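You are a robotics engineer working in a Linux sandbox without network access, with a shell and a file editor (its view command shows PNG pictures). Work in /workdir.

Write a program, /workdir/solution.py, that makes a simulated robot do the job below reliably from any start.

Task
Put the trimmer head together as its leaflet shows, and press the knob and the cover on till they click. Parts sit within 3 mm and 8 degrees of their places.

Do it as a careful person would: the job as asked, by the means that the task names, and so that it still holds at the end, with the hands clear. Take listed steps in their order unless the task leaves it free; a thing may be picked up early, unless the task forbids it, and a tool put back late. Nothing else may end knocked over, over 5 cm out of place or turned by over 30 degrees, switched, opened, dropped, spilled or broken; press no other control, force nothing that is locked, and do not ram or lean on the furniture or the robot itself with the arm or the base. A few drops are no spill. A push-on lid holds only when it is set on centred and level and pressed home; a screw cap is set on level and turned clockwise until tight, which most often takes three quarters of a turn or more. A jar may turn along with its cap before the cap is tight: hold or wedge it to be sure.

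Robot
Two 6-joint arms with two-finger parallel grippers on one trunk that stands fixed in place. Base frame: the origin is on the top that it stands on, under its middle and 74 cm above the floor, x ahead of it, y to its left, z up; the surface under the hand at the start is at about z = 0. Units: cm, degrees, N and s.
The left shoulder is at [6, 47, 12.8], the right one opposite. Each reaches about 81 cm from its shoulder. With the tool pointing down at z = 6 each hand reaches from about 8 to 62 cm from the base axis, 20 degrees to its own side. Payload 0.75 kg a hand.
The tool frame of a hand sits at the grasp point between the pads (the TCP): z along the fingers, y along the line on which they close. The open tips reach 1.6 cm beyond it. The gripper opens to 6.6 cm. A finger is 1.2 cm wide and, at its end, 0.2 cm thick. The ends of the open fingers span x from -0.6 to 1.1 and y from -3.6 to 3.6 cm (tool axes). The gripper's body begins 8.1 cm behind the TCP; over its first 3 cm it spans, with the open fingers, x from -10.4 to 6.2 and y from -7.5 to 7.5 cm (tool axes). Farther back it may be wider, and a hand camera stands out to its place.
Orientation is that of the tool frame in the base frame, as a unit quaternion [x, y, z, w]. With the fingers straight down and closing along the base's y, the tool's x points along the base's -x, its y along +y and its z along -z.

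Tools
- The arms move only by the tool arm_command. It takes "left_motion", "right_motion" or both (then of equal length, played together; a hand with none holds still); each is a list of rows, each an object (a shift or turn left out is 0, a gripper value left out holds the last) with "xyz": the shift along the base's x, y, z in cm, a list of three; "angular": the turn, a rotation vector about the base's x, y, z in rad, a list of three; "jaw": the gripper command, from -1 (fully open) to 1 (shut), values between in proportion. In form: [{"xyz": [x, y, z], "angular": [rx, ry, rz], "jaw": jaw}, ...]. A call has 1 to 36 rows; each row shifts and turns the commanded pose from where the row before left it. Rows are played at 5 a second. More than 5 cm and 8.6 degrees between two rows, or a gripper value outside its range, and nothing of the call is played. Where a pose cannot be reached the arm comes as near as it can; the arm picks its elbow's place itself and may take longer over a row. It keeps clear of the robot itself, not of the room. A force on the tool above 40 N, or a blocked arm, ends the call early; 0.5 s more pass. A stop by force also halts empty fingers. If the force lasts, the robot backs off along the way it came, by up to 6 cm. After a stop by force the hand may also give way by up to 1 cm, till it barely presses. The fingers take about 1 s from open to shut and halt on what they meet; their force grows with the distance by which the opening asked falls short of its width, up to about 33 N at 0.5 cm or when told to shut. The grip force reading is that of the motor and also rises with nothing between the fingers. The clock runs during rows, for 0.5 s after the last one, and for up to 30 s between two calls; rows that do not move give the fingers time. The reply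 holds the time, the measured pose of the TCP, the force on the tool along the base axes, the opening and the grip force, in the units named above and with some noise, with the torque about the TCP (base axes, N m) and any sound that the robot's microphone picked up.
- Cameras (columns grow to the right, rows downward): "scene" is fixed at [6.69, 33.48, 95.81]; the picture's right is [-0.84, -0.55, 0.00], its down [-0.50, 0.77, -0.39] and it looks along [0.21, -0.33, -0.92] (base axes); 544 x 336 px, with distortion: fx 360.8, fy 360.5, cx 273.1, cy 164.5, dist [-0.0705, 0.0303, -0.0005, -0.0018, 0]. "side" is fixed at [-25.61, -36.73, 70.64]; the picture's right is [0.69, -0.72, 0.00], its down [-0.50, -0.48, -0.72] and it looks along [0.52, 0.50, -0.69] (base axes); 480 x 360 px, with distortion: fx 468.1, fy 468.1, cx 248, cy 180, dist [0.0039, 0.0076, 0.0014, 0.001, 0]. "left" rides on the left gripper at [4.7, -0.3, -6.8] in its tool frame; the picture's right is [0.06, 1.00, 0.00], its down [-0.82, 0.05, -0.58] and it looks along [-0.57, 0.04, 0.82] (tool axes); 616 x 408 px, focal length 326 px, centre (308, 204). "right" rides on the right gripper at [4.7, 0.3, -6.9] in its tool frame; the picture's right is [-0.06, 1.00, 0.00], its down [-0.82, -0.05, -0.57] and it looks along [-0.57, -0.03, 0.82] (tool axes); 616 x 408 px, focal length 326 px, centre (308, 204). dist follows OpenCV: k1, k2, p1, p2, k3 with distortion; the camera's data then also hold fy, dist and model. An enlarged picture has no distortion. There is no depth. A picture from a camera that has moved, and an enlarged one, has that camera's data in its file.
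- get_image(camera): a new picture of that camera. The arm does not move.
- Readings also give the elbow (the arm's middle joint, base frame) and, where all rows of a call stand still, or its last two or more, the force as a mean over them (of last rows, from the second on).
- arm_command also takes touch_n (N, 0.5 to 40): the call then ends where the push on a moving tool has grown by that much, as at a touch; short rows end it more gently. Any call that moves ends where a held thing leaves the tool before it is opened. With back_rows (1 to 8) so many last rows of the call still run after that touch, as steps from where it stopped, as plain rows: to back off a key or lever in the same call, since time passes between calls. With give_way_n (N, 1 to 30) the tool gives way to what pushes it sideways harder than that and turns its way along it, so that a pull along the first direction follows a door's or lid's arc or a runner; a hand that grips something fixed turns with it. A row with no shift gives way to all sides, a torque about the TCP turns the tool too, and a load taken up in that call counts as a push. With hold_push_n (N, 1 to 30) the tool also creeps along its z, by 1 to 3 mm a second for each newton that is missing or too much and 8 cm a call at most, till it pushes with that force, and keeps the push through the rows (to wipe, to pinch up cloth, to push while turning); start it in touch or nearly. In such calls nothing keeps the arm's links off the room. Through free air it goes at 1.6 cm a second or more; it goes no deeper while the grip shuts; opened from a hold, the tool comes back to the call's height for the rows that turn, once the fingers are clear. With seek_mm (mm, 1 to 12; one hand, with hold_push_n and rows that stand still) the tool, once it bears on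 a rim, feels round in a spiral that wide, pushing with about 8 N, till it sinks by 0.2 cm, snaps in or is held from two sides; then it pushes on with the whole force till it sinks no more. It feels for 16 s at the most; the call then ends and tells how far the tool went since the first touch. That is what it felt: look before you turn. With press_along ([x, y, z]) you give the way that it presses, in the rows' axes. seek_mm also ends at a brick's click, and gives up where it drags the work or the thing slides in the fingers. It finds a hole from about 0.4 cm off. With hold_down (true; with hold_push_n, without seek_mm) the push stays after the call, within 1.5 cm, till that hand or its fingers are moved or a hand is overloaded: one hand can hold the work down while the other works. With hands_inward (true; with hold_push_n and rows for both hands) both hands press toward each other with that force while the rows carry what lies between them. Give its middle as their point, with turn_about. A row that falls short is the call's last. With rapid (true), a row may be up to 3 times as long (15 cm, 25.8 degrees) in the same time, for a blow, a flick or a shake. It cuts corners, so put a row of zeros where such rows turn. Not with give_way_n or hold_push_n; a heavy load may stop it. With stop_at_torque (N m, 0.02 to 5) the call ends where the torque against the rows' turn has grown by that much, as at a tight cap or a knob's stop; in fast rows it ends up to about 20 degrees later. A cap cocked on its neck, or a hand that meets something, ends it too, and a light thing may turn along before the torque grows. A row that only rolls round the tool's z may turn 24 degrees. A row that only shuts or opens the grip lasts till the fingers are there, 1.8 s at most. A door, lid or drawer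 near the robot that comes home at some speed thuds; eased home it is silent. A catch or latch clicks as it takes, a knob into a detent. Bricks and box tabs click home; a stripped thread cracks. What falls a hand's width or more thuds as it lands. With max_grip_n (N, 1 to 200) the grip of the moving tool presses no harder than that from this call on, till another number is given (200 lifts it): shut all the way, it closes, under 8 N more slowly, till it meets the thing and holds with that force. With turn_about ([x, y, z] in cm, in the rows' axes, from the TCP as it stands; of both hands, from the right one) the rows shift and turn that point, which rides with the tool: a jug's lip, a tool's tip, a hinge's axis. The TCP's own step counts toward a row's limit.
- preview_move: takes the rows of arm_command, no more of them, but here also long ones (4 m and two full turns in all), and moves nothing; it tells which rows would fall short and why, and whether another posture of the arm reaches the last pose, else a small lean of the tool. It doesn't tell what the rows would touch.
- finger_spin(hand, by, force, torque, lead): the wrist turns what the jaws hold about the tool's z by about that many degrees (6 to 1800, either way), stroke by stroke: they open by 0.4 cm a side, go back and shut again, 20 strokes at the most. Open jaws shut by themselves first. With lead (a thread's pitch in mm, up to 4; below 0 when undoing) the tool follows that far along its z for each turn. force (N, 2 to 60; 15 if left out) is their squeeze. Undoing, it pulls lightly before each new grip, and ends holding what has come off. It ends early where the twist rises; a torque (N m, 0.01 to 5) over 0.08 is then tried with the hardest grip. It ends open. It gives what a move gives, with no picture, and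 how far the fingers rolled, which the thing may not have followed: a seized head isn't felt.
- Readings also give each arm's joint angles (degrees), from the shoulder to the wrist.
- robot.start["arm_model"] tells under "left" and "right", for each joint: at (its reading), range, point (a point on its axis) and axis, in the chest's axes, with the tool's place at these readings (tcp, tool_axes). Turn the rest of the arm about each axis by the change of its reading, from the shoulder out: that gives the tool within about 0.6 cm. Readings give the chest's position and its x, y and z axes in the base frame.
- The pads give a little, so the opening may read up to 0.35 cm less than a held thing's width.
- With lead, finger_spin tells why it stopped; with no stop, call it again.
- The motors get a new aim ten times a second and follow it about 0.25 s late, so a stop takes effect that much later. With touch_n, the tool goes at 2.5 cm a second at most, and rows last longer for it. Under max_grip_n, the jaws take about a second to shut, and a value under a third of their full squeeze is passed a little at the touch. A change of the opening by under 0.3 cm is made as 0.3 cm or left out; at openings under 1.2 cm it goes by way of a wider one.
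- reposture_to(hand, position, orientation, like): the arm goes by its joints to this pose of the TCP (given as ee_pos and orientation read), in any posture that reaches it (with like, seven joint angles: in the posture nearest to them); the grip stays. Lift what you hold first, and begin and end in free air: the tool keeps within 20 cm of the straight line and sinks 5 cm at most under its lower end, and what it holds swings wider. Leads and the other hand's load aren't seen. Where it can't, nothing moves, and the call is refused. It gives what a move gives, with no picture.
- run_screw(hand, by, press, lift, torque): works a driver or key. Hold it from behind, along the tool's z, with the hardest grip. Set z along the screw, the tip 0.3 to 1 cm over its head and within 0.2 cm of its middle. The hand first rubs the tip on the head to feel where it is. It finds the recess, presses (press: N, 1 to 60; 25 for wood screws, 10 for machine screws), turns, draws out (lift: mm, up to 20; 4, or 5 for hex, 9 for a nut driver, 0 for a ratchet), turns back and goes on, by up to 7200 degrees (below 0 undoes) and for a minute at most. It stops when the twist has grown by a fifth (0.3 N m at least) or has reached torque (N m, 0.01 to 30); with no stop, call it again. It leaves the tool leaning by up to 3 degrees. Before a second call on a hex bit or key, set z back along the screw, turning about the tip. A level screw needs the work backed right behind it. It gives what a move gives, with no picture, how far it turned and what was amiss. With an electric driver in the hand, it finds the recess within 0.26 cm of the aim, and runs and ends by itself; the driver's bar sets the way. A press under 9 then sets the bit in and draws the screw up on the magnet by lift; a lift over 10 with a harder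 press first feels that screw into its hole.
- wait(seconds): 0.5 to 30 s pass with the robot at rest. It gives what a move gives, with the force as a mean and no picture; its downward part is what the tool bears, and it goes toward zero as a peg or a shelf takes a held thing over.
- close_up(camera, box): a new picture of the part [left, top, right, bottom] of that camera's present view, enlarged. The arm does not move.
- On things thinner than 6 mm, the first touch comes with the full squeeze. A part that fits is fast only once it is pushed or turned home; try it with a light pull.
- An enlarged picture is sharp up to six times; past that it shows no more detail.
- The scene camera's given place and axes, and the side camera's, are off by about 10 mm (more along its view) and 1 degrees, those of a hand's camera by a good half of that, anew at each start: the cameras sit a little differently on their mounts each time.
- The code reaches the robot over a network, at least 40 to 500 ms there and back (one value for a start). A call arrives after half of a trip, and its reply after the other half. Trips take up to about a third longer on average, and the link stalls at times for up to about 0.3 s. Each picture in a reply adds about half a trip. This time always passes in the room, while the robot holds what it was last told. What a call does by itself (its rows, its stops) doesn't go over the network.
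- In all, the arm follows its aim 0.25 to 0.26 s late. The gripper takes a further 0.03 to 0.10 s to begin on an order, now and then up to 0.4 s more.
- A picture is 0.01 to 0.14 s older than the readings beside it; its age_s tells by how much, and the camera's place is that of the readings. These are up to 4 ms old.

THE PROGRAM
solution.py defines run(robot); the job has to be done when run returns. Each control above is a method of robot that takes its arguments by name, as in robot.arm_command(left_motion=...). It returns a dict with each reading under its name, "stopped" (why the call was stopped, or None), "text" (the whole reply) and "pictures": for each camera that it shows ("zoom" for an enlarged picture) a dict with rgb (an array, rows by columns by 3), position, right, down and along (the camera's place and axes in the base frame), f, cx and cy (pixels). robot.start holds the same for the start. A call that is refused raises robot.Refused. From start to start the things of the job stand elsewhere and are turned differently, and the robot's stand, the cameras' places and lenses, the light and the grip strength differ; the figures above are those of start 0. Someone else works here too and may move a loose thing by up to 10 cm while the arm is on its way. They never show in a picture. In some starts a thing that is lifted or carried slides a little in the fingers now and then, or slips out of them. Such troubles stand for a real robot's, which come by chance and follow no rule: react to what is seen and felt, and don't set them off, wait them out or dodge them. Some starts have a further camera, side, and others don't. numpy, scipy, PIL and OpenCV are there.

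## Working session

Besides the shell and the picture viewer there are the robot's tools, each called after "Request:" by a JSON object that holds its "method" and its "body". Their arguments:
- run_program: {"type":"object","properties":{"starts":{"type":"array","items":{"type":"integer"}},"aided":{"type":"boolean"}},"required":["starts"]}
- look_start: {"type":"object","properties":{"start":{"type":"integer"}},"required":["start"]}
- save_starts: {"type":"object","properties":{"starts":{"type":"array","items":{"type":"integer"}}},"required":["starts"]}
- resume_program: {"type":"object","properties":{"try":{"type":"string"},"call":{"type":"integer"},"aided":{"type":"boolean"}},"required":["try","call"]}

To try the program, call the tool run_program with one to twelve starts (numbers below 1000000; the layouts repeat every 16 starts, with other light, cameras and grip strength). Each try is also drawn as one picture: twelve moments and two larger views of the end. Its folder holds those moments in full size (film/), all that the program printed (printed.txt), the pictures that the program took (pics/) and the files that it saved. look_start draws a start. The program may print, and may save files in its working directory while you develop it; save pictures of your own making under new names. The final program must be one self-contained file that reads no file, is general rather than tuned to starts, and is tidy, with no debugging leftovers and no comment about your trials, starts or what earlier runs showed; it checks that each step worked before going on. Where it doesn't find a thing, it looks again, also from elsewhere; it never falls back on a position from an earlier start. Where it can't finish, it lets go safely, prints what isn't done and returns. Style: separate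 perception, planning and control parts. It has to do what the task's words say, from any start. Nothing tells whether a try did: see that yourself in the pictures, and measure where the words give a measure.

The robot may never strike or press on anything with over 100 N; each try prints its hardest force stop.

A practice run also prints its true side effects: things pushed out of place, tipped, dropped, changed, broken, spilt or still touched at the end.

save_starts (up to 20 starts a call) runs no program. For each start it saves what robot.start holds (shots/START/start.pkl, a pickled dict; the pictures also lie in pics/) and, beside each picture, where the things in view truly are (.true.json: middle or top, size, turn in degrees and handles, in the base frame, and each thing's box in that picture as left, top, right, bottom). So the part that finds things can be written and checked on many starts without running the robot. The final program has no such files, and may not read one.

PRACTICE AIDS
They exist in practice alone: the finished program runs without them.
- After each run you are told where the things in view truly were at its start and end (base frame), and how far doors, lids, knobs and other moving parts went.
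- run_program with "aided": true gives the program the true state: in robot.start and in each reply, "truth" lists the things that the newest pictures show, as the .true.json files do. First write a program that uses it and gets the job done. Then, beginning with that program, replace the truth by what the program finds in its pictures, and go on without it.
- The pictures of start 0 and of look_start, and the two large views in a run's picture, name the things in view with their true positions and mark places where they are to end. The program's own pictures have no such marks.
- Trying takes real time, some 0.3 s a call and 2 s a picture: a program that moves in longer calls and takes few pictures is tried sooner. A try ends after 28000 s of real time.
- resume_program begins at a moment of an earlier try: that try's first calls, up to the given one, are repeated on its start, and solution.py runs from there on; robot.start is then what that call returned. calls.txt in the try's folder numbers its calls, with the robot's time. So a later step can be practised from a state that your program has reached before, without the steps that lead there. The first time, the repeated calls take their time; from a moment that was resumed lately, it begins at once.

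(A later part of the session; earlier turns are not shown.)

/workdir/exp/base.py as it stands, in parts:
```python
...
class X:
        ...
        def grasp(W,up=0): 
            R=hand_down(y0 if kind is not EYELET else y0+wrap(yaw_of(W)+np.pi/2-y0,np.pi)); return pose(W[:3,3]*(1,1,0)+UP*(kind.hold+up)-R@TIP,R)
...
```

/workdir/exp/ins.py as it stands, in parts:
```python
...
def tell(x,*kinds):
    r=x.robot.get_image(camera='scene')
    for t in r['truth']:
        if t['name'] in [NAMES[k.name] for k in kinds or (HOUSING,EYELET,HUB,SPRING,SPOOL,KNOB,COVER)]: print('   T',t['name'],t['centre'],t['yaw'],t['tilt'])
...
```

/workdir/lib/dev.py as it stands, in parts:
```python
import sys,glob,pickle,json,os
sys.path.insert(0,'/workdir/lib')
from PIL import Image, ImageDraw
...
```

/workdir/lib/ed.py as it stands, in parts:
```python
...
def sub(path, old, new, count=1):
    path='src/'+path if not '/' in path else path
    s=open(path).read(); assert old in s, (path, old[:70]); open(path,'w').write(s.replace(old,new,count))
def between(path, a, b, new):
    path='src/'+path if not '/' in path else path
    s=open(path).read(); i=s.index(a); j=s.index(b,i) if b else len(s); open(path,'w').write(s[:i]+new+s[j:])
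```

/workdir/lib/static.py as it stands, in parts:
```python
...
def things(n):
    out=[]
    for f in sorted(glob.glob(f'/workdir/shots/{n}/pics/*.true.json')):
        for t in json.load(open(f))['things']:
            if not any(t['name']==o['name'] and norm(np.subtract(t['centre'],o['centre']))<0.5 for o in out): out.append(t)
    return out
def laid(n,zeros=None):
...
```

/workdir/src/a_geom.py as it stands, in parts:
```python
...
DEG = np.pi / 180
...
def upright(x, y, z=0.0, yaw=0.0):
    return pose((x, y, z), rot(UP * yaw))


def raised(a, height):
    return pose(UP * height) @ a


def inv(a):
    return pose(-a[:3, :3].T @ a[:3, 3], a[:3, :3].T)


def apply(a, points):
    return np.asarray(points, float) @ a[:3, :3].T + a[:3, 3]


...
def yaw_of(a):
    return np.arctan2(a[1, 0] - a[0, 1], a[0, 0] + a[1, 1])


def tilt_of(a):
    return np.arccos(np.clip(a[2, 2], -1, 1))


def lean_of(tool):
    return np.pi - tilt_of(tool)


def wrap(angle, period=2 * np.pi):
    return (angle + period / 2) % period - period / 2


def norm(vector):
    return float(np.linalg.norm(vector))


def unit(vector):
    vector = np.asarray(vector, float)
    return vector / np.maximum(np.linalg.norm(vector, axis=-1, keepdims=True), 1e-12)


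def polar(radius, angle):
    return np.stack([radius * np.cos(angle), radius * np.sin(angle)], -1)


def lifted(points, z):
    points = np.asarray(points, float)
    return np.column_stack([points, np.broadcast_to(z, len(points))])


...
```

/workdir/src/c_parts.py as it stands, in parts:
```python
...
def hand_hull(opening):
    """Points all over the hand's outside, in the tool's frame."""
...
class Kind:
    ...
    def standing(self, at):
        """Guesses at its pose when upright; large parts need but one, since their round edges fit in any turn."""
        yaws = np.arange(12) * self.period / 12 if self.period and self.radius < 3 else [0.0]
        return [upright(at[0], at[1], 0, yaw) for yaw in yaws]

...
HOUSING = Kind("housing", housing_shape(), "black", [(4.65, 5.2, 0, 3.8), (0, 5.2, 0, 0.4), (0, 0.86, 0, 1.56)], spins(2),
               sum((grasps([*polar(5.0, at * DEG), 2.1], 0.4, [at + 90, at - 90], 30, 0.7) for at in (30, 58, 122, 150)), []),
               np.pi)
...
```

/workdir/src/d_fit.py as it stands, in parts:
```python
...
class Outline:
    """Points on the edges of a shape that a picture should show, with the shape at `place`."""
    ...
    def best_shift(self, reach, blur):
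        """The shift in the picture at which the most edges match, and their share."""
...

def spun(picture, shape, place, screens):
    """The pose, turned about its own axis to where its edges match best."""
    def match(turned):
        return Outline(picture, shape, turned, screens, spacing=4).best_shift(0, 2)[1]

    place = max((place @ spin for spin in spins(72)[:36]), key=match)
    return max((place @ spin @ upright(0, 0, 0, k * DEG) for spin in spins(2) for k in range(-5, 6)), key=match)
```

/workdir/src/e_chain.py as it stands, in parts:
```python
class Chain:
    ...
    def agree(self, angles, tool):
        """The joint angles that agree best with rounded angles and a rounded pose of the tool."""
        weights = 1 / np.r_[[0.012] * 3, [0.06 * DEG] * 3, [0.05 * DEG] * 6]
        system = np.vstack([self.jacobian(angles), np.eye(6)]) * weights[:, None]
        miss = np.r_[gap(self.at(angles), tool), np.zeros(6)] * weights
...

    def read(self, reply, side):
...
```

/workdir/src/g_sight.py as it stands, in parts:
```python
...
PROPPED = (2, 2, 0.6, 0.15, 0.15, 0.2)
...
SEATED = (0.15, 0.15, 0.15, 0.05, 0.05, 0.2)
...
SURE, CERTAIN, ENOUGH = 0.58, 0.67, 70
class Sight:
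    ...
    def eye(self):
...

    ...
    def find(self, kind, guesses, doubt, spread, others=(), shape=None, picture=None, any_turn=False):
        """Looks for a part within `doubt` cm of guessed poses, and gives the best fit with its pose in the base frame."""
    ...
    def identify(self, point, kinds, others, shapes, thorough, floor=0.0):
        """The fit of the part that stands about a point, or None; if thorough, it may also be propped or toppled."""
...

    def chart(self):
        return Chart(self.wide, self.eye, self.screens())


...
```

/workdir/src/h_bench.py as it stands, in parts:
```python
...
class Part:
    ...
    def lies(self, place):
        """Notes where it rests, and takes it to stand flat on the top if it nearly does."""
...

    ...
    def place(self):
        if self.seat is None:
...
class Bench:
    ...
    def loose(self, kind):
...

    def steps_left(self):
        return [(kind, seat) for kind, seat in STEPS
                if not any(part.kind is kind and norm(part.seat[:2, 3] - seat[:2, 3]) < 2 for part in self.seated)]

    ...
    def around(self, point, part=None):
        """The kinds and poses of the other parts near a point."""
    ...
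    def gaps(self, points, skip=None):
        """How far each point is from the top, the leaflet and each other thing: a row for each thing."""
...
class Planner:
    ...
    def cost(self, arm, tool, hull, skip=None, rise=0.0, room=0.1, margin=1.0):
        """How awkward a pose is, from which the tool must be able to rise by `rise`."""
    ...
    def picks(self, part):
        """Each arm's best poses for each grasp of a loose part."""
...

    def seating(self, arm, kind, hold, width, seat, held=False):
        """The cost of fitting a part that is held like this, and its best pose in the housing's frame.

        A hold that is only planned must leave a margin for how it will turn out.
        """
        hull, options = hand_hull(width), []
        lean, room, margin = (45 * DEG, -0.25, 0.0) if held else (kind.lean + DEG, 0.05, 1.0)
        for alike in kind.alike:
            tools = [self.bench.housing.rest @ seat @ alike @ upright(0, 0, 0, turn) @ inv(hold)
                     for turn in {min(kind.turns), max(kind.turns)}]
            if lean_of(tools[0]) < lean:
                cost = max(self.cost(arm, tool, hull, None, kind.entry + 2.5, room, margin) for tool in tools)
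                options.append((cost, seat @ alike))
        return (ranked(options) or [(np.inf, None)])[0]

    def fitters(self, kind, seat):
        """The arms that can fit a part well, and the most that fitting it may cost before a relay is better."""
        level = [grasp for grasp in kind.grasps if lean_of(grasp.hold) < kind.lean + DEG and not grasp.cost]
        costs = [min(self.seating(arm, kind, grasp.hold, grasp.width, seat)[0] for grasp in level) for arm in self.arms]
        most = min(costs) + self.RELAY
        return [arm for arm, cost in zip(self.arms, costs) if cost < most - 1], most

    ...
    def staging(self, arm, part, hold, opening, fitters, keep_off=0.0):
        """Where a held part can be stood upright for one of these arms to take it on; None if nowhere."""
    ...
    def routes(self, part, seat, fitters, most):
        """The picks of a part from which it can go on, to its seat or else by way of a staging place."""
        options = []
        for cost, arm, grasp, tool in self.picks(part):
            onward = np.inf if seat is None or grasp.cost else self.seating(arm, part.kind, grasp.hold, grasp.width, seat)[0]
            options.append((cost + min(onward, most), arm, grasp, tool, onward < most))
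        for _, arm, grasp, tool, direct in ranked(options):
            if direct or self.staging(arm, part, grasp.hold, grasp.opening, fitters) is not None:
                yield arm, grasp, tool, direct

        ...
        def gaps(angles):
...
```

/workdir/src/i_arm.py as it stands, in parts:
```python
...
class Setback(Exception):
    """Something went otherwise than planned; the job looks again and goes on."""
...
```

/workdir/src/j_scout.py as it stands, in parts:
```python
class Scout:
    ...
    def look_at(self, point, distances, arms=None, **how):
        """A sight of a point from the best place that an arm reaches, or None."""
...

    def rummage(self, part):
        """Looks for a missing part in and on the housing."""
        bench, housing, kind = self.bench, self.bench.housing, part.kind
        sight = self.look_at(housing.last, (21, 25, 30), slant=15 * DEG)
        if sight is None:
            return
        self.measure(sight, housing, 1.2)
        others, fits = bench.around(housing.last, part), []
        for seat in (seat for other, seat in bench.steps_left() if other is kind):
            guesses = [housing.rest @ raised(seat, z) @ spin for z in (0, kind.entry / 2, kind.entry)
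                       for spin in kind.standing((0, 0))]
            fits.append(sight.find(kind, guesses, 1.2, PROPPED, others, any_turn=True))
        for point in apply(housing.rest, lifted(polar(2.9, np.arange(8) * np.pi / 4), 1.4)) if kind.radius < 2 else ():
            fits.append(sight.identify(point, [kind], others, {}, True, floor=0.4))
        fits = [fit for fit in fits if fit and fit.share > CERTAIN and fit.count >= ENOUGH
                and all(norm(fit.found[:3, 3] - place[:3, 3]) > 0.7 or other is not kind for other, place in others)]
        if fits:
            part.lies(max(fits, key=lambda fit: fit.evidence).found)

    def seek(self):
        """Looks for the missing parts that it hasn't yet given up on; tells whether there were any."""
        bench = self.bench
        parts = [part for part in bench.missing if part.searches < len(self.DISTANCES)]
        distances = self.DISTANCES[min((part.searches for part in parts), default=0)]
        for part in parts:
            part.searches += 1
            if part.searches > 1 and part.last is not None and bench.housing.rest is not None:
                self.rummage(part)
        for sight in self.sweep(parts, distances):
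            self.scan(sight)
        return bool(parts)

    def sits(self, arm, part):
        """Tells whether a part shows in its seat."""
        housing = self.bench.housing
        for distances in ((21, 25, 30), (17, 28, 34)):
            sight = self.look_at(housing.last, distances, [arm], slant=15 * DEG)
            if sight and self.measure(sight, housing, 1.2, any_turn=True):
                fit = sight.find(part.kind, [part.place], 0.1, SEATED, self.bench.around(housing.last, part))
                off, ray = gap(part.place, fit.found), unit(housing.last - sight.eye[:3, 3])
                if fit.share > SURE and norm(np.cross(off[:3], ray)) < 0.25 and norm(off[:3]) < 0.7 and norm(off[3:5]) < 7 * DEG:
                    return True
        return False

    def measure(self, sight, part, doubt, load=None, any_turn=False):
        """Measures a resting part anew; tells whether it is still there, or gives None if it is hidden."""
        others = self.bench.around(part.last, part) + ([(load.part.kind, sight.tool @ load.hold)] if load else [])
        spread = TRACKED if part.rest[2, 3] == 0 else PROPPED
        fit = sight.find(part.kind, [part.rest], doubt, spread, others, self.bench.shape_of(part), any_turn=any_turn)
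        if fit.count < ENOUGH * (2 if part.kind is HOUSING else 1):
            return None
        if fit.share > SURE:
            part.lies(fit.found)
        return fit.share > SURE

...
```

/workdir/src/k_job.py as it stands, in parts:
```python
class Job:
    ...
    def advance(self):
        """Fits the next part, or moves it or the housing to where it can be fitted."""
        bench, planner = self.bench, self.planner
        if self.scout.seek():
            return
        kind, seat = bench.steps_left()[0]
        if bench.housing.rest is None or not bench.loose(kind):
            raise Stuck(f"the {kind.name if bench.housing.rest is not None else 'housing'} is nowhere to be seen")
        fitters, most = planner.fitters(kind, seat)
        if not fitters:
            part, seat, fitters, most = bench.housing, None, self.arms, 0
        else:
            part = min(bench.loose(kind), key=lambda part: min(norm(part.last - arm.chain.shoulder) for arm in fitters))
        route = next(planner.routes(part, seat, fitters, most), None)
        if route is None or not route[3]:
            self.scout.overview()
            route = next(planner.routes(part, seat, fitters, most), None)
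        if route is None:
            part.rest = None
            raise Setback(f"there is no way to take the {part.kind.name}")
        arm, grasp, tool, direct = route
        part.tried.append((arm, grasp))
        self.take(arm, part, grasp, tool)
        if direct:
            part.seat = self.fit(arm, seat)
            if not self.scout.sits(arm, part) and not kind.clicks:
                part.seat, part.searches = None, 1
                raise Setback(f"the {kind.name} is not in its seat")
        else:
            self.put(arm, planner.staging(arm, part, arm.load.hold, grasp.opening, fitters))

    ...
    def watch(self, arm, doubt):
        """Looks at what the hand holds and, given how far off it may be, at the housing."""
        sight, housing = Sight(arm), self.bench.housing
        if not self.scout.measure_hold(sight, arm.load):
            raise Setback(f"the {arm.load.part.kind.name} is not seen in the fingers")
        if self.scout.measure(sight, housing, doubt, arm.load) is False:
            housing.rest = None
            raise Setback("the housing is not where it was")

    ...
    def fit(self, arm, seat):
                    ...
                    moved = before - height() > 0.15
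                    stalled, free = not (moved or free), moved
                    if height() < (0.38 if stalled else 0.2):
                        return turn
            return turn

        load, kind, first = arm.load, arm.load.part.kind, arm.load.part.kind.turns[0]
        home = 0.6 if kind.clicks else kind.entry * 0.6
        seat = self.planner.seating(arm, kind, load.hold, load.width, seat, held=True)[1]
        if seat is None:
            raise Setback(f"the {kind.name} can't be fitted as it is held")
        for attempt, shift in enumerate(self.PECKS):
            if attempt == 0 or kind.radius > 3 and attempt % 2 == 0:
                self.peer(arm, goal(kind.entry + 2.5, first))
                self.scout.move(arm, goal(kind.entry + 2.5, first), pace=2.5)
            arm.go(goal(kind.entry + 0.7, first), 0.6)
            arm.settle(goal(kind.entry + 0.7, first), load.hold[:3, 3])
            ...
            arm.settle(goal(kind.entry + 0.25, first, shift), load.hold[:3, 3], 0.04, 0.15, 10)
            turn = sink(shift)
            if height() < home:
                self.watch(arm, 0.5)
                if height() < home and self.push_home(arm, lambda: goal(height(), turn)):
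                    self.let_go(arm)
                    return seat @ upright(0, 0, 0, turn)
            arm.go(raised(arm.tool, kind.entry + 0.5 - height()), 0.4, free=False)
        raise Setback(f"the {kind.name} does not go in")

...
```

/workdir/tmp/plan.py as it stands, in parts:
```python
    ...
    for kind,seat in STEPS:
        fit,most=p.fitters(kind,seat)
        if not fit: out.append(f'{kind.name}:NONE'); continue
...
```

View /workdir/start0/pics/000_scene.png

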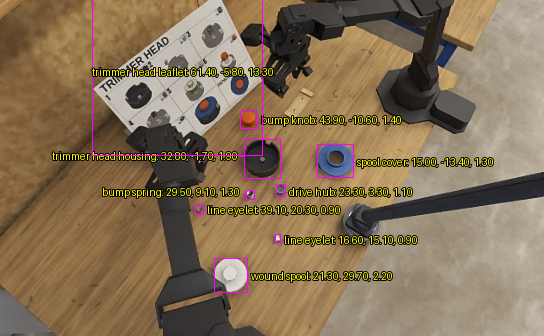

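```bash
cd /workdir && cp -r src tmp/src_bak6 && cat > tmp/e1.py <<'EOF'
import sys; sys.path.insert(0,'/workdir/lib')
from ed import *
between('d_fit.py','def spun(',None,'''def spun(picture, shape, place, screens):
    """The pose, turned about its own axis to where its edges match best; by half a turn only if that is clearly better."""
    def match(degrees):
        outline = Outline(picture, shape, place @ upright(0, 0, 0, degrees * DEG), screens, spacing=4)
        return outline.best_shift(0, 2)[1] - 0.012 * (abs(wrap(degrees, 360)) > 100)

    rough = max(range(-90, 90, 5), key=match)
    return place @ upright(0, 0, 0, max((rough + half + k for half in (0, 180) for k in range(-5, 6)), key=match) * DEG)
''')
between('j_scout.py','    def rummage(','    def seek(','''    def rummage(self, part):
        """Looks for a missing part in and on the housing."""
        bench, housing, kind = self.bench, self.bench.housing, part.kind
        sight = self.look_at(housing.last, (21, 25, 30))
        if sight is None or not self.measure(sight, housing, 1.2, any_turn=True):
            return
        others, fits = bench.around(housing.last, part), []
        seats = [seat for other, seat in bench.steps_left() if other is kind]
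        for seat in seats:
            guesses = [housing.rest @ raised(seat, z) @ spin for z in (0, kind.entry / 2, kind.entry)
                       for spin in kind.standing((0, 0))]
            fits.append(sight.find(kind, guesses, 1.2, PROPPED, others, any_turn=True))
        for point in apply(housing.rest, lifted(polar(2.9, np.arange(8) * np.pi / 4), 1.4)) if kind.radius < 2 else ():
            fits.append(sight.identify(point, [kind], others, {}, True, floor=0.4))
        fits = [fit for fit in fits if fit and fit.share > CERTAIN and fit.count >= ENOUGH
                and all(norm(fit.found[:3, 3] - place[:3, 3]) > 0.7 or other is not kind for other, place in others)]
        if fits:
            part.lies(max(fits, key=lambda fit: fit.evidence).found)
            for seat in seats:
                if not kind.clicks and sight.agree(kind, housing.rest @ seat, part.rest):
                    part.rest, part.seat = None, seat

''')
between('j_scout.py','    def sits(','    def measure(','''    def sits(self, arm, part):
        """Tells whether a part shows in its seat, or gives None if no view shows the seat."""
        housing, verdict = self.bench.housing, None
        for distances in ((21, 25, 30), (17, 28, 34)):
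            sight = self.look_at((housing.last + part.last) / 2, distances, [arm])
            if sight and self.measure(sight, housing, 1.2, any_turn=True):
                fit = sight.find(part.kind, [part.place], 0.1, SEATED, self.bench.around(housing.last, part))
                if fit.share > SURE and sight.agree(part.kind, part.place, fit.found):
                    return True
                verdict = False if fit.count >= ENOUGH else verdict
        return verdict

''')
sub('g_sight.py','''    def chart(self):''','''    def agree(self, kind, place, found):
        """Whether two poses of a part are one, as far as this sight can tell."""
        off, ray = apply(found, kind.middle) - apply(place, kind.middle), unit(place[:3, 3] - self.eye[:3, 3])
        askew = min(tilt_of(inv(place) @ found @ alike) for alike in kind.alike)
        return norm(np.cross(off, ray)) < 0.25 and norm(off) < 0.7 and askew < 7 * DEG

    def chart(self):''')
sub('k_job.py','''            if not self.scout.sits(arm, part) and not kind.clicks:''','''            if not kind.clicks and self.scout.sits(arm, part) is False:''')
sub('k_job.py','''        if self.scout.measure(sight, housing, doubt, arm.load) is False:
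''','''        if self.scout.measure(sight, housing, doubt, arm.load) is False and not self.scout.measure(
                sight, housing, 2.0, arm.load, any_turn=True):
''')
sub('k_job.py','''        raise Setback(f"the {kind.name} does not go in")''','''        self.bench.housing.rest = None
        raise Setback(f"the {kind.name} does not go in")''')
sub('k_job.py','''        fitters, most = planner.fitters(kind, seat)
        if not fitters:
            part, seat, fitters, most = bench.housing, None, self.arms, 0
        else:
            part = min(bench.loose(kind), key=lambda part: min(norm(part.last - arm.chain.shoulder) for arm in fitters))
''','''        parts = [part for part in bench.loose(kind) if bench.astray(part)] or bench.loose(kind)
        fitters, most = planner.fitters(parts[0], seat)
        if not fitters:
            part, seat, fitters, most = bench.housing, None, self.arms, 0
        else:
            part = min(parts, key=lambda part: min(norm(part.last - arm.chain.shoulder) for arm in fitters))
''')
sub('k_job.py','self.planner.seating(arm, kind, load.hold','self.planner.seating(arm, load.part, load.hold')
sub('h_bench.py','''    def steps_left(self):''','''    def astray(self, part):
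        """Whether a loose part lies in or on the housing."""
        return norm((part.last - self.housing.last)[:2]) < HOUSING.radius + part.kind.radius - 0.5

    def steps_left(self):''')
sub('h_bench.py','def seating(self, arm, kind, hold','def seating(self, arm, part, hold')
sub('h_bench.py','''        hull, options = hand_hull(width), []
        lean, room''','''        kind, hull, options = part.kind, hand_hull(width), []
        lean, room''')
sub('h_bench.py','self.cost(arm, tool, hull, None, kind.entry + 2.5','self.cost(arm, tool, hull, part, kind.entry + 2.5')
sub('h_bench.py','def fitters(self, kind, seat):','def fitters(self, part, seat):')
sub('h_bench.py','''        level = [grasp for grasp in kind.grasps if lean_of(grasp.hold) < kind.lean + DEG and not grasp.cost]
        costs = [min(self.seating(arm, kind,''','''        level = [grasp for grasp in part.kind.grasps if lean_of(grasp.hold) < part.kind.lean + DEG and not grasp.cost]
        costs = [min(self.seating(arm, part,''')
sub('h_bench.py','self.seating(arm, part.kind, grasp.hold, grasp.width, seat)[0]\n            options','self.seating(arm, part, grasp.hold, grasp.width, seat)[0]\n            options')
EOF
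python3 tmp/e1.py && sed -i 's/p.fitters(kind,seat)/p.fitters(b.loose(kind)[0],seat)/' tmp/plan.py && ./mk.sh exp/dbg.py && cat mk.sh && head -20 lib/dev.py && python3 - <<'EOF'
exec(open('/workdir/lib/static.py').read())
for n in range(16):
    T=things(n)
    print(n, ' '.join(f"{t['name'].split()[-1][:4]}({t['centre'][0]:.0f},{t['centre'][1]:.0f})" + (f"y{t['yaw']:.0f}" if 'leaf' in t['name'] else '') for t in sorted(T,key=lambda t:t['name'])))
EOF
```

```text
#!/bin/bash
cd /workdir; if [ -n "$1" ]; then cat src/*.py exp/log.py "$@" > solution.py; else cat src/*.py > solution.py; fi; python3 -m py_compile solution.py
import sys,glob,pickle,json,os
sys.path.insert(0,'/workdir/lib')
from PIL import Image, ImageDraw
from mont import mont
for f in sorted(glob.glob('/workdir/src/*.py')):
    exec(compile(open(f).read(),f,'exec'))
np.set_printoptions(precision=3,suppress=True,linewidth=170)
def overlay(pic,items,label='',crop=None,scale=1):
    im=Image.fromarray(pic.rgb)
    if scale!=1: im=im.resize((im.width*scale,im.height*scale),Image.BICUBIC)
    d=ImageDraw.Draw(im)
    for shape,place,screens in items:
        o=Outline(pic,shape,place,screens,spacing=5/scale)
        if not len(o): continue
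        o.search(5); m,t=o.misses(place,1.2)
        for (u,v),w in zip((o.pixels+.5)*scale-.5,t):
            d.point([(round(u),round(v)),(round(u)+1,round(v))],fill=(0,255,0) if w>0.4 else (255,0,255))
    if crop is not None: im=im.crop([c*scale for c in crop]); d=ImageDraw.Draw(im)
    d.text((3,14),label,fill=(0,255,255))
    return im
0 knob(44,-11) spri(30,9) hub(23,3) eyel(39,20) eyel(17,15) cove(15,-13) hous(33,-2) leaf(61,-6)y-98 spoo(21,30)
1 knob(19,-10) spri(26,12) hub(26,27) eyel(48,16) eyel(44,12) cove(44,-20) hous(43,-3) leaf(65,3)y-86 spoo(15,8)
2 knob(12,-4) spri(39,19) hub(9,10) eyel(37,15) eyel(17,12) cove(37,-4) hous(28,14) leaf(60,16)y-96 spoo(24,32)
3 knob(42,-42) spri(49,7) hub(43,27) eyel(23,-9) eyel(36,5) cove(38,-19) hous(41,-5) leaf(63,-5)y-93 spoo(27,18)
4 knob(18,-19) spri(32,19) hub(38,-3) eyel(39,3) eyel(17,1) cove(53,-20) hous(29,-3) leaf(66,12)y-79 spoo(22,33)
5 knob(9,-4) spri(23,10) hub(15,13) eyel(7,34) eyel(21,30) cove(28,-16) hous(25,-1) leaf(53,9)y-95 spoo(31,20)
6 knob(30,1) spri(10,6) hub(11,-2) eyel(23,-1) eyel(15,10) cove(27,-24) hous(32,13) leaf(55,-6)y-94 spoo(23,28)
7 knob(32,2) spri(34,11) hub(44,6) eyel(17,10) eyel(22,23) cove(29,-22) hous(37,24) leaf(59,-8)y-83 spoo(22,40)
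8 knob(27,-15) spri(22,5) hub(22,-2) eyel(33,29) eyel(24,12) cove(40,-14) hous(32,1) leaf(62,-4)y-85 spoo(42,18)
9 knob(20,-18) spri(28,-21) hub(23,5) eyel(25,23) eyel(12,-17) cove(3,-30) hous(17,-6) spoo(59,34) spoo(8,18)
10 knob(39,-9) spri(16,1) hub(28,21) eyel(20,10) eyel(39,28) cove(25,-24) hous(29,11) leaf(59,10)y-96 spoo(20,37)
11 knob(21,-10) spri(46,0) hub(22,31) eyel(11,30) eyel(36,27) cove(44,-18) hous(26,7) leaf(67,8)y-84 spoo(42,44)
12 knob(12,-12) spri(32,-6) hub(14,19) eyel(28,-11) eyel(18,14) cove(50,-24) hous(34,4) leaf(61,8)y-72 spoo(24,29)
13 knob(25,24) spri(39,4) hub(15,7) eyel(33,11) eyel(36,31) cove(36,-8) hous(38,20) leaf(63,24)y-74 spoo(24,34)
14 knob(29,11) spri(31,36) hub(18,8) eyel(17,-9) eyel(41,38) cove(27,-25) hous(33,-1) spoo(37,26)
15 knob(5,12) spri(24,25) hub(11,21) eyel(34,-4) eyel(31,-10) cove(6,-29) hous(17,-9) leaf(53,9)y-76 spoo(24,14)
```

```bash
cd /workdir && cat > tmp/rand.py <<'EOF'
exec(open('/workdir/lib/static.py').read())
BASE=[laid(n) for n in range(16)]
P={}
for s in BASE:
    for p in s.bench.parts:
        if p.rest is not None: P.setdefault(p.kind.name,[]).append(p.rest[:2,3])
L=np.array([[*s.bench.leaflet[:2,3],yaw_of(s.bench.leaflet)] for s in BASE if s.bench.leaflet is not None and abs(yaw_of(s.bench.leaflet))<1])
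def layout(seed):
    rng=np.random.default_rng(seed); s=laid(seed%16); b=s.bench
    for p in b.parts: p.rest=None
    l=rng.normal(L.mean(0),L.std(0)); b.leaflet=upright(l[0],l[1],0,l[2])
    for p in b.parts:
        a=np.array(P[p.kind.name])
        while True:
            xy=rng.multivariate_normal(a.mean(0),np.cov(a.T)*1.2)
            reach=min(norm(xy-arm.chain.shoulder[:2]) for arm in s.arms)
            if xy[0]<3 or reach>REACH or reach<17: continue
            if b.gaps(np.array([[*xy,0.1],[*xy,1.2]]))[1:].min()>p.kind.radius+GAP: break
        p.lies(upright(*xy,0,rng.uniform(-np.pi,np.pi)))
    return s
REACH=max(min(norm(p.rest[:2,3]-arm.chain.shoulder[:2]) for arm in s.arms) for s in BASE for p in s.bench.parts if p.rest is not None)+1
G=[min(norm(p.rest[:2,3]-q.rest[:2,3])-p.kind.radius-q.kind.radius for p in s.bench.parts for q in s.bench.parts if p is not q and p.rest is not None and q.rest is not None) for s in BASE]
GAP=min(G)-0.2
def simulate(s):
    b,p=s.bench,s.planner; out=[]
    for step in range(22):
        if not b.steps_left(): return True,out
        kind,seat=b.steps_left()[0]; parts=b.loose(kind)
        fit,most=p.fitters(parts[0],seat)
        if not fit: part,seat,fit,most=b.housing,None,s.arms,0
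        else: part=min(parts,key=lambda part:min(norm(part.last-a.chain.shoulder) for a in fit))
        r=next(p.routes(part,seat,fit,most),None)
        if r is None: out.append(f'{part.kind.name}@{part.last[:2].round(0)} noroute picks={len(p.picks(part))} for {kind.name}'); return False,out
        arm,grasp,tool,direct=r; part.tried.append((arm,grasp))
        out.append(f"{part.kind.name[:3]}/{arm.side[0]}{lean_of(tool)/DEG:.0f}{'' if direct else '*'}")
        part.rest=None
        if direct: part.seat=seat
        else: part.lies(p.staging(arm,part,grasp.hold,grasp.opening,fit)@np.eye(4)); part.lies(upright(*part.rest[:2,3],0,yaw_of(part.rest)))
    return False,out
if __name__=='__main__':
    print('reach',REACH,'gaps',np.round(sorted(G),1),'leaflet',L.mean(0),L.std(0))
    for seed in range(int(sys.argv[1]),int(sys.argv[2])):
        s=layout(seed); h=s.bench.housing.last[:2].round(0); ok,out=simulate(s)
        print(seed,'ok  ' if ok else 'FAIL',h,' '.join(out),flush=True)
EOF
(OMP_NUM_THREADS=1 nohup python3 tmp/rand.py 0 200 > tmp/rand0.txt 2>&1 &) ; sleep 60; cat tmp/rand0.txt
```

```text
reach 62.14563026087801 gaps [2.6 3.  3.  3.4 3.6 3.9 3.9 4.1 4.2 4.4 4.6 4.9 5.  5.  5.3 9. ] leaflet [50.905  4.554  0.061] [4.346 8.864 0.15 ]
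0 ok   [28.  7.] eye/l0 eye/r10* eye/l0 hub/l0 spr/l0 spo/l0 kno/r10 cov/r10
1 ok   [ 31. -12.] eye/r0 eye/l10 hub/l0* hub/r0 spr/r10 spo/l0* spo/r0 kno/r0 cov/r0
2 ok   [ 31. -27.] eye/r0 eye/r10 hub/r0 spr/r0 spo/l0* spo/r0 kno/l0* kno/r0 cov/r0
3 ok   [25. -1.] eye/r0 eye/l0 hub/l0 spr/l0 spo/l0 kno/l0 cov/r0
```

Request:
{"method": "run_program", "body": {"starts": [65,97,49,47,53,57], "aided": true}}

```text
start 65: the program ran to its end; ended at 736 s after 429 calls; force stops 0; side effects: none; picture: runs/034_start65/film.png
truly, at the start (base frame, cm): trimmer head housing middle [42.6, -3.3, 1.9], turned -144.0 degrees; line eyelet middle [47.8, 16.3, 0.9], turned 1.0 degrees; line eyelet middle [44.0, 12.2, 0.9], turned 146.0 degrees; drive hub middle [26.5, 26.7, 1.1], turned -114.0 degrees; bump spring middle [26.5, 12.5, 1.3], turned -118.0 degrees; wound spool middle [14.9, 8.1, 2.2], turned -93.0 degrees; bump knob middle [18.8, -10.4, 1.4], turned 20.0 degrees; spool cover middle [43.9, -19.7, 1.3], turned -31.0 degrees; trimmer head leaflet middle [64.9, 3.4, 13.3], turned -86.0 degrees
truly, at the end (base frame, cm): trimmer head housing middle [42.4, -3.0, 1.9], turned -148.0 degrees; line eyelet middle [38.3, -5.5, 2.9], turned 32.0 degrees; line eyelet middle [46.5, -0.4, 2.9], turned -148.0 degrees; drive hub middle [42.4, -2.9, 1.5], turned -148.0 degrees; bump spring middle [42.4, -2.9, 3.1], turned -118.0 degrees; wound spool middle [42.4, -2.9, 3.1], turned -47.0 degrees; bump knob middle [42.4, -2.9, 5.0], turned -8.0 degrees; spool cover middle [42.4, -3.0, 4.3], turned 32.0 degrees
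The trimmer head is together.
calls 430 clock 616.9 cpu 118 MB 285 zeros [-0.8  0.1 -0.1  3.1 -0.1 -1. ] [-0.6 -0.4  0.2  2.   0.1  0.3]

start 97: the program ran to its end; ended at 946 s after 578 calls; force stops 0; side effects: none; picture: runs/034_start97/film.png
truly, at the start (base frame, cm): trimmer head housing middle [42.6, -3.3, 1.9], turned -144.0 degrees; line eyelet middle [47.8, 16.3, 0.9], turned 1.0 degrees; line eyelet middle [44.0, 12.2, 0.9], turned 146.0 degrees; drive hub middle [26.5, 26.7, 1.1], turned -114.0 degrees; bump spring middle [26.5, 12.5, 1.3], turned -118.0 degrees; wound spool middle [14.9, 8.1, 2.2], turned -93.0 degrees; bump knob middle [18.8, -10.4, 1.4], turned 20.0 degrees; spool cover middle [43.9, -19.7, 1.3], turned -31.0 degrees; trimmer head leaflet middle [64.9, 3.4, 13.3], turned -86.0 degrees
truly, at the end (base frame, cm): trimmer head housing middle [41.4, -2.5, 1.9], turned -83.0 degrees; line eyelet middle [42.0, -7.2, 2.9], turned 97.0 degrees; line eyelet middle [40.9, 2.3, 2.9], turned -83.0 degrees; drive hub middle [41.5, -2.5, 1.5], turned -23.0 degrees; bump spring middle [41.4, -2.4, 3.1], turned -112.0 degrees; wound spool middle [41.5, -2.5, 3.1], turned -40.0 degrees; bump knob middle [41.5, -2.5, 5.0], turned -3.0 degrees; spool cover middle [41.4, -2.5, 4.3], turned -82.0 degrees
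Taking a step up again: the housing is not where it was
Taking a step up again: the housing is not where it was
The trimmer head is together.
calls 579 clock 837.5 cpu 164 MB 388 zeros [-1.  -0.1  0.   3.1 -0.  -1.3] [-0.7 -0.4  0.3  2.   0.1  0.1]

start 49: the program ran to its end; ended at 1271 s after 714 calls; force stops 0; side effects: none; picture: runs/034_start49/film.png
truly, at the start (base frame, cm): trimmer head housing middle [42.6, -3.3, 1.9], turned -144.0 degrees; line eyelet middle [47.8, 16.3, 0.9], turned 1.0 degrees; line eyelet middle [44.0, 12.2, 0.9], turned 146.0 degrees; drive hub middle [26.5, 26.7, 1.1], turned -114.0 degrees; bump spring middle [26.5, 12.5, 1.3], turned -118.0 degrees; wound spool middle [14.9, 8.1, 2.2], turned -93.0 degrees; bump knob middle [18.8, -10.4, 1.4], turned 20.0 degrees; spool cover middle [43.9, -19.7, 1.3], turned -31.0 degrees; trimmer head leaflet middle [64.9, 3.4, 13.3], turned -86.0 degrees
truly, at the end (base frame, cm): trimmer head housing middle [42.1, -3.2, 1.9], turned -147.0 degrees; line eyelet middle [38.1, -5.7, 2.9], turned 33.0 degrees; line eyelet middle [46.2, -0.6, 2.9], turned -147.0 degrees; wound spool middle [42.1, -3.1, 3.1], turned -162.0 degrees; bump knob middle [42.1, -3.1, 5.0], turned -5.0 degrees; spool cover middle [42.1, -3.2, 4.3], turned 33.0 degrees
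Taking a step up again: the spool slipped out of the fingers
Taking a step up again: the spool slipped out of the fingers
Taking a step up again: the cover does not go in
The trimmer head is together.
calls 715 clock 1203.5 cpu 152 MB 338 zeros [-0.9  0.  -0.   3.1 -0.  -1.3] [-0.8 -0.4  0.2  2.   0.1  0.3]

start 47: the program ran to its end; ended at 949 s after 514 calls; force stops 0; side effects: none; picture: runs/034_start47/film.png
truly, at the start (base frame, cm): trimmer head housing middle [16.7, -9.3, 1.9], turned 174.0 degrees; line eyelet middle [34.2, -4.2, 0.9], turned 166.0 degrees; line eyelet middle [31.2, -10.5, 0.9], turned -176.0 degrees; drive hub middle [11.3, 21.3, 1.1], turned 9.0 degrees; bump spring middle [24.3, 24.9, 1.3], turned -109.0 degrees; wound spool middle [24.3, 14.0, 2.2], turned 24.0 degrees; bump knob middle [5.1, 11.6, 1.4], turned 139.0 degrees; spool cover middle [6.1, -28.8, 1.3], turned -95.0 degrees; trimmer head leaflet middle [53.1, 9.3, 13.3], turned -76.0 degrees
truly, at the end (base frame, cm): trimmer head housing middle [30.5, -14.8, 1.9], turned -179.0 degrees; line eyelet middle [25.7, -14.9, 2.9], turned -180.0 degrees; line eyelet middle [35.3, -14.8, 2.9], turned -179.0 degrees; wound spool middle [30.5, -14.8, 3.1], turned -4.0 degrees; bump knob middle [30.5, -14.8, 5.0], turned 126.0 degrees; spool cover middle [30.5, -14.8, 4.3], turned 0.0 degrees
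The trimmer head is together.
calls 515 clock 830.0 cpu 152 MB 350 zeros [ 0.5 -0.3  0.4 -1.4 -2.8  2.8] [-0.8 -0.5  0.5  3.1 -3.   3.2]

start 53: the program ran to its end; ended at 766 s after 466 calls; force stops 0; side effects: none; picture: runs/034_start53/film.png
truly, at the start (base frame, cm): trimmer head housing middle [24.9, -1.3, 1.9], turned -89.0 degrees; line eyelet middle [7.3, 33.9, 0.9], turned -162.0 degrees; line eyelet middle [20.6, 29.6, 0.9], turned 68.0 degrees; drive hub middle [14.8, 12.7, 1.1], turned -58.0 degrees; bump spring middle [22.6, 10.1, 1.3], turned -134.0 degrees; wound spool middle [31.2, 19.5, 2.2], turned -58.0 degrees; bump knob middle [8.6, -3.6, 1.4], turned -91.0 degrees; spool cover middle [28.1, -16.3, 1.3], turned 67.0 degrees; trimmer head leaflet middle [52.6, 9.1, 13.3], turned -95.0 degrees
truly, at the end (base frame, cm): trimmer head housing middle [24.5, -1.3, 1.9], turned -90.0 degrees; line eyelet middle [24.5, 3.5, 2.9], turned -91.0 degrees; line eyelet middle [24.5, -6.1, 2.9], turned 90.0 degrees; wound spool middle [24.4, -1.3, 3.1], turned -90.0 degrees; bump knob middle [24.4, -1.3, 5.0], turned -107.0 degrees; spool cover middle [24.5, -1.3, 4.3], turned 90.0 degrees
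Taking a step up again: the eyelet is not in the fingers as it should be
Taking a step up again: the spool is not where it was
The trimmer head is together.
calls 467 clock 599.0 cpu 124 MB 376 zeros [-0.3  0.  -0.3  1.5 -0.7 -0.8] [-0.2 -0.3  0.1  1.1 -1.2 -2.6]

start 57: the program ran to its end; ended at 1004 s after 515 calls; force stops 0; side effects: none; picture: runs/034_start57/film.png
truly, at the start (base frame, cm): trimmer head housing middle [17.0, -6.2, 1.9], turned 37.0 degrees; line eyelet middle [24.6, 22.7, 0.9], turned 103.0 degrees; line eyelet middle [12.5, -17.2, 0.9], turned 162.0 degrees; drive hub middle [22.9, 4.6, 1.1], turned -99.0 degrees; bump spring middle [27.6, -21.3, 1.3], turned -51.0 degrees; wound spool middle [8.4, 17.8, 2.2], turned 153.0 degrees; bump knob middle [20.1, -18.1, 1.4], turned -174.0 degrees; spool cover middle [3.2, -29.9, 1.3], turned -131.0 degrees; trimmer line spool middle [59.4, 34.0, 58.2], turned -86.0 degrees; trimmer head leaflet middle [48.8, 1.1, 13.3], turned -89.0 degrees
truly, at the end (base frame, cm): trimmer head housing middle [16.7, -6.3, 1.9], turned 35.0 degrees; line eyelet middle [20.7, -3.5, 2.9], turned -145.0 degrees; line eyelet middle [12.8, -9.0, 2.9], turned -145.0 degrees; wound spool middle [16.7, -6.3, 3.1], turned 159.0 degrees; bump knob middle [16.7, -6.3, 5.0], turned -167.0 degrees; spool cover middle [16.7, -6.3, 4.3], turned -144.0 degrees; trimmer line spool middle [59.4, 34.0, 58.2], turned -86.0 degrees
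The trimmer head is together.
calls 516 clock 813.4 cpu 146 MB 381 zeros [-0.2  0.1  0.  -0.2  2.6 -0. ] [ 1.   0.2 -0.3 -2.3  1.1  1.4]
```

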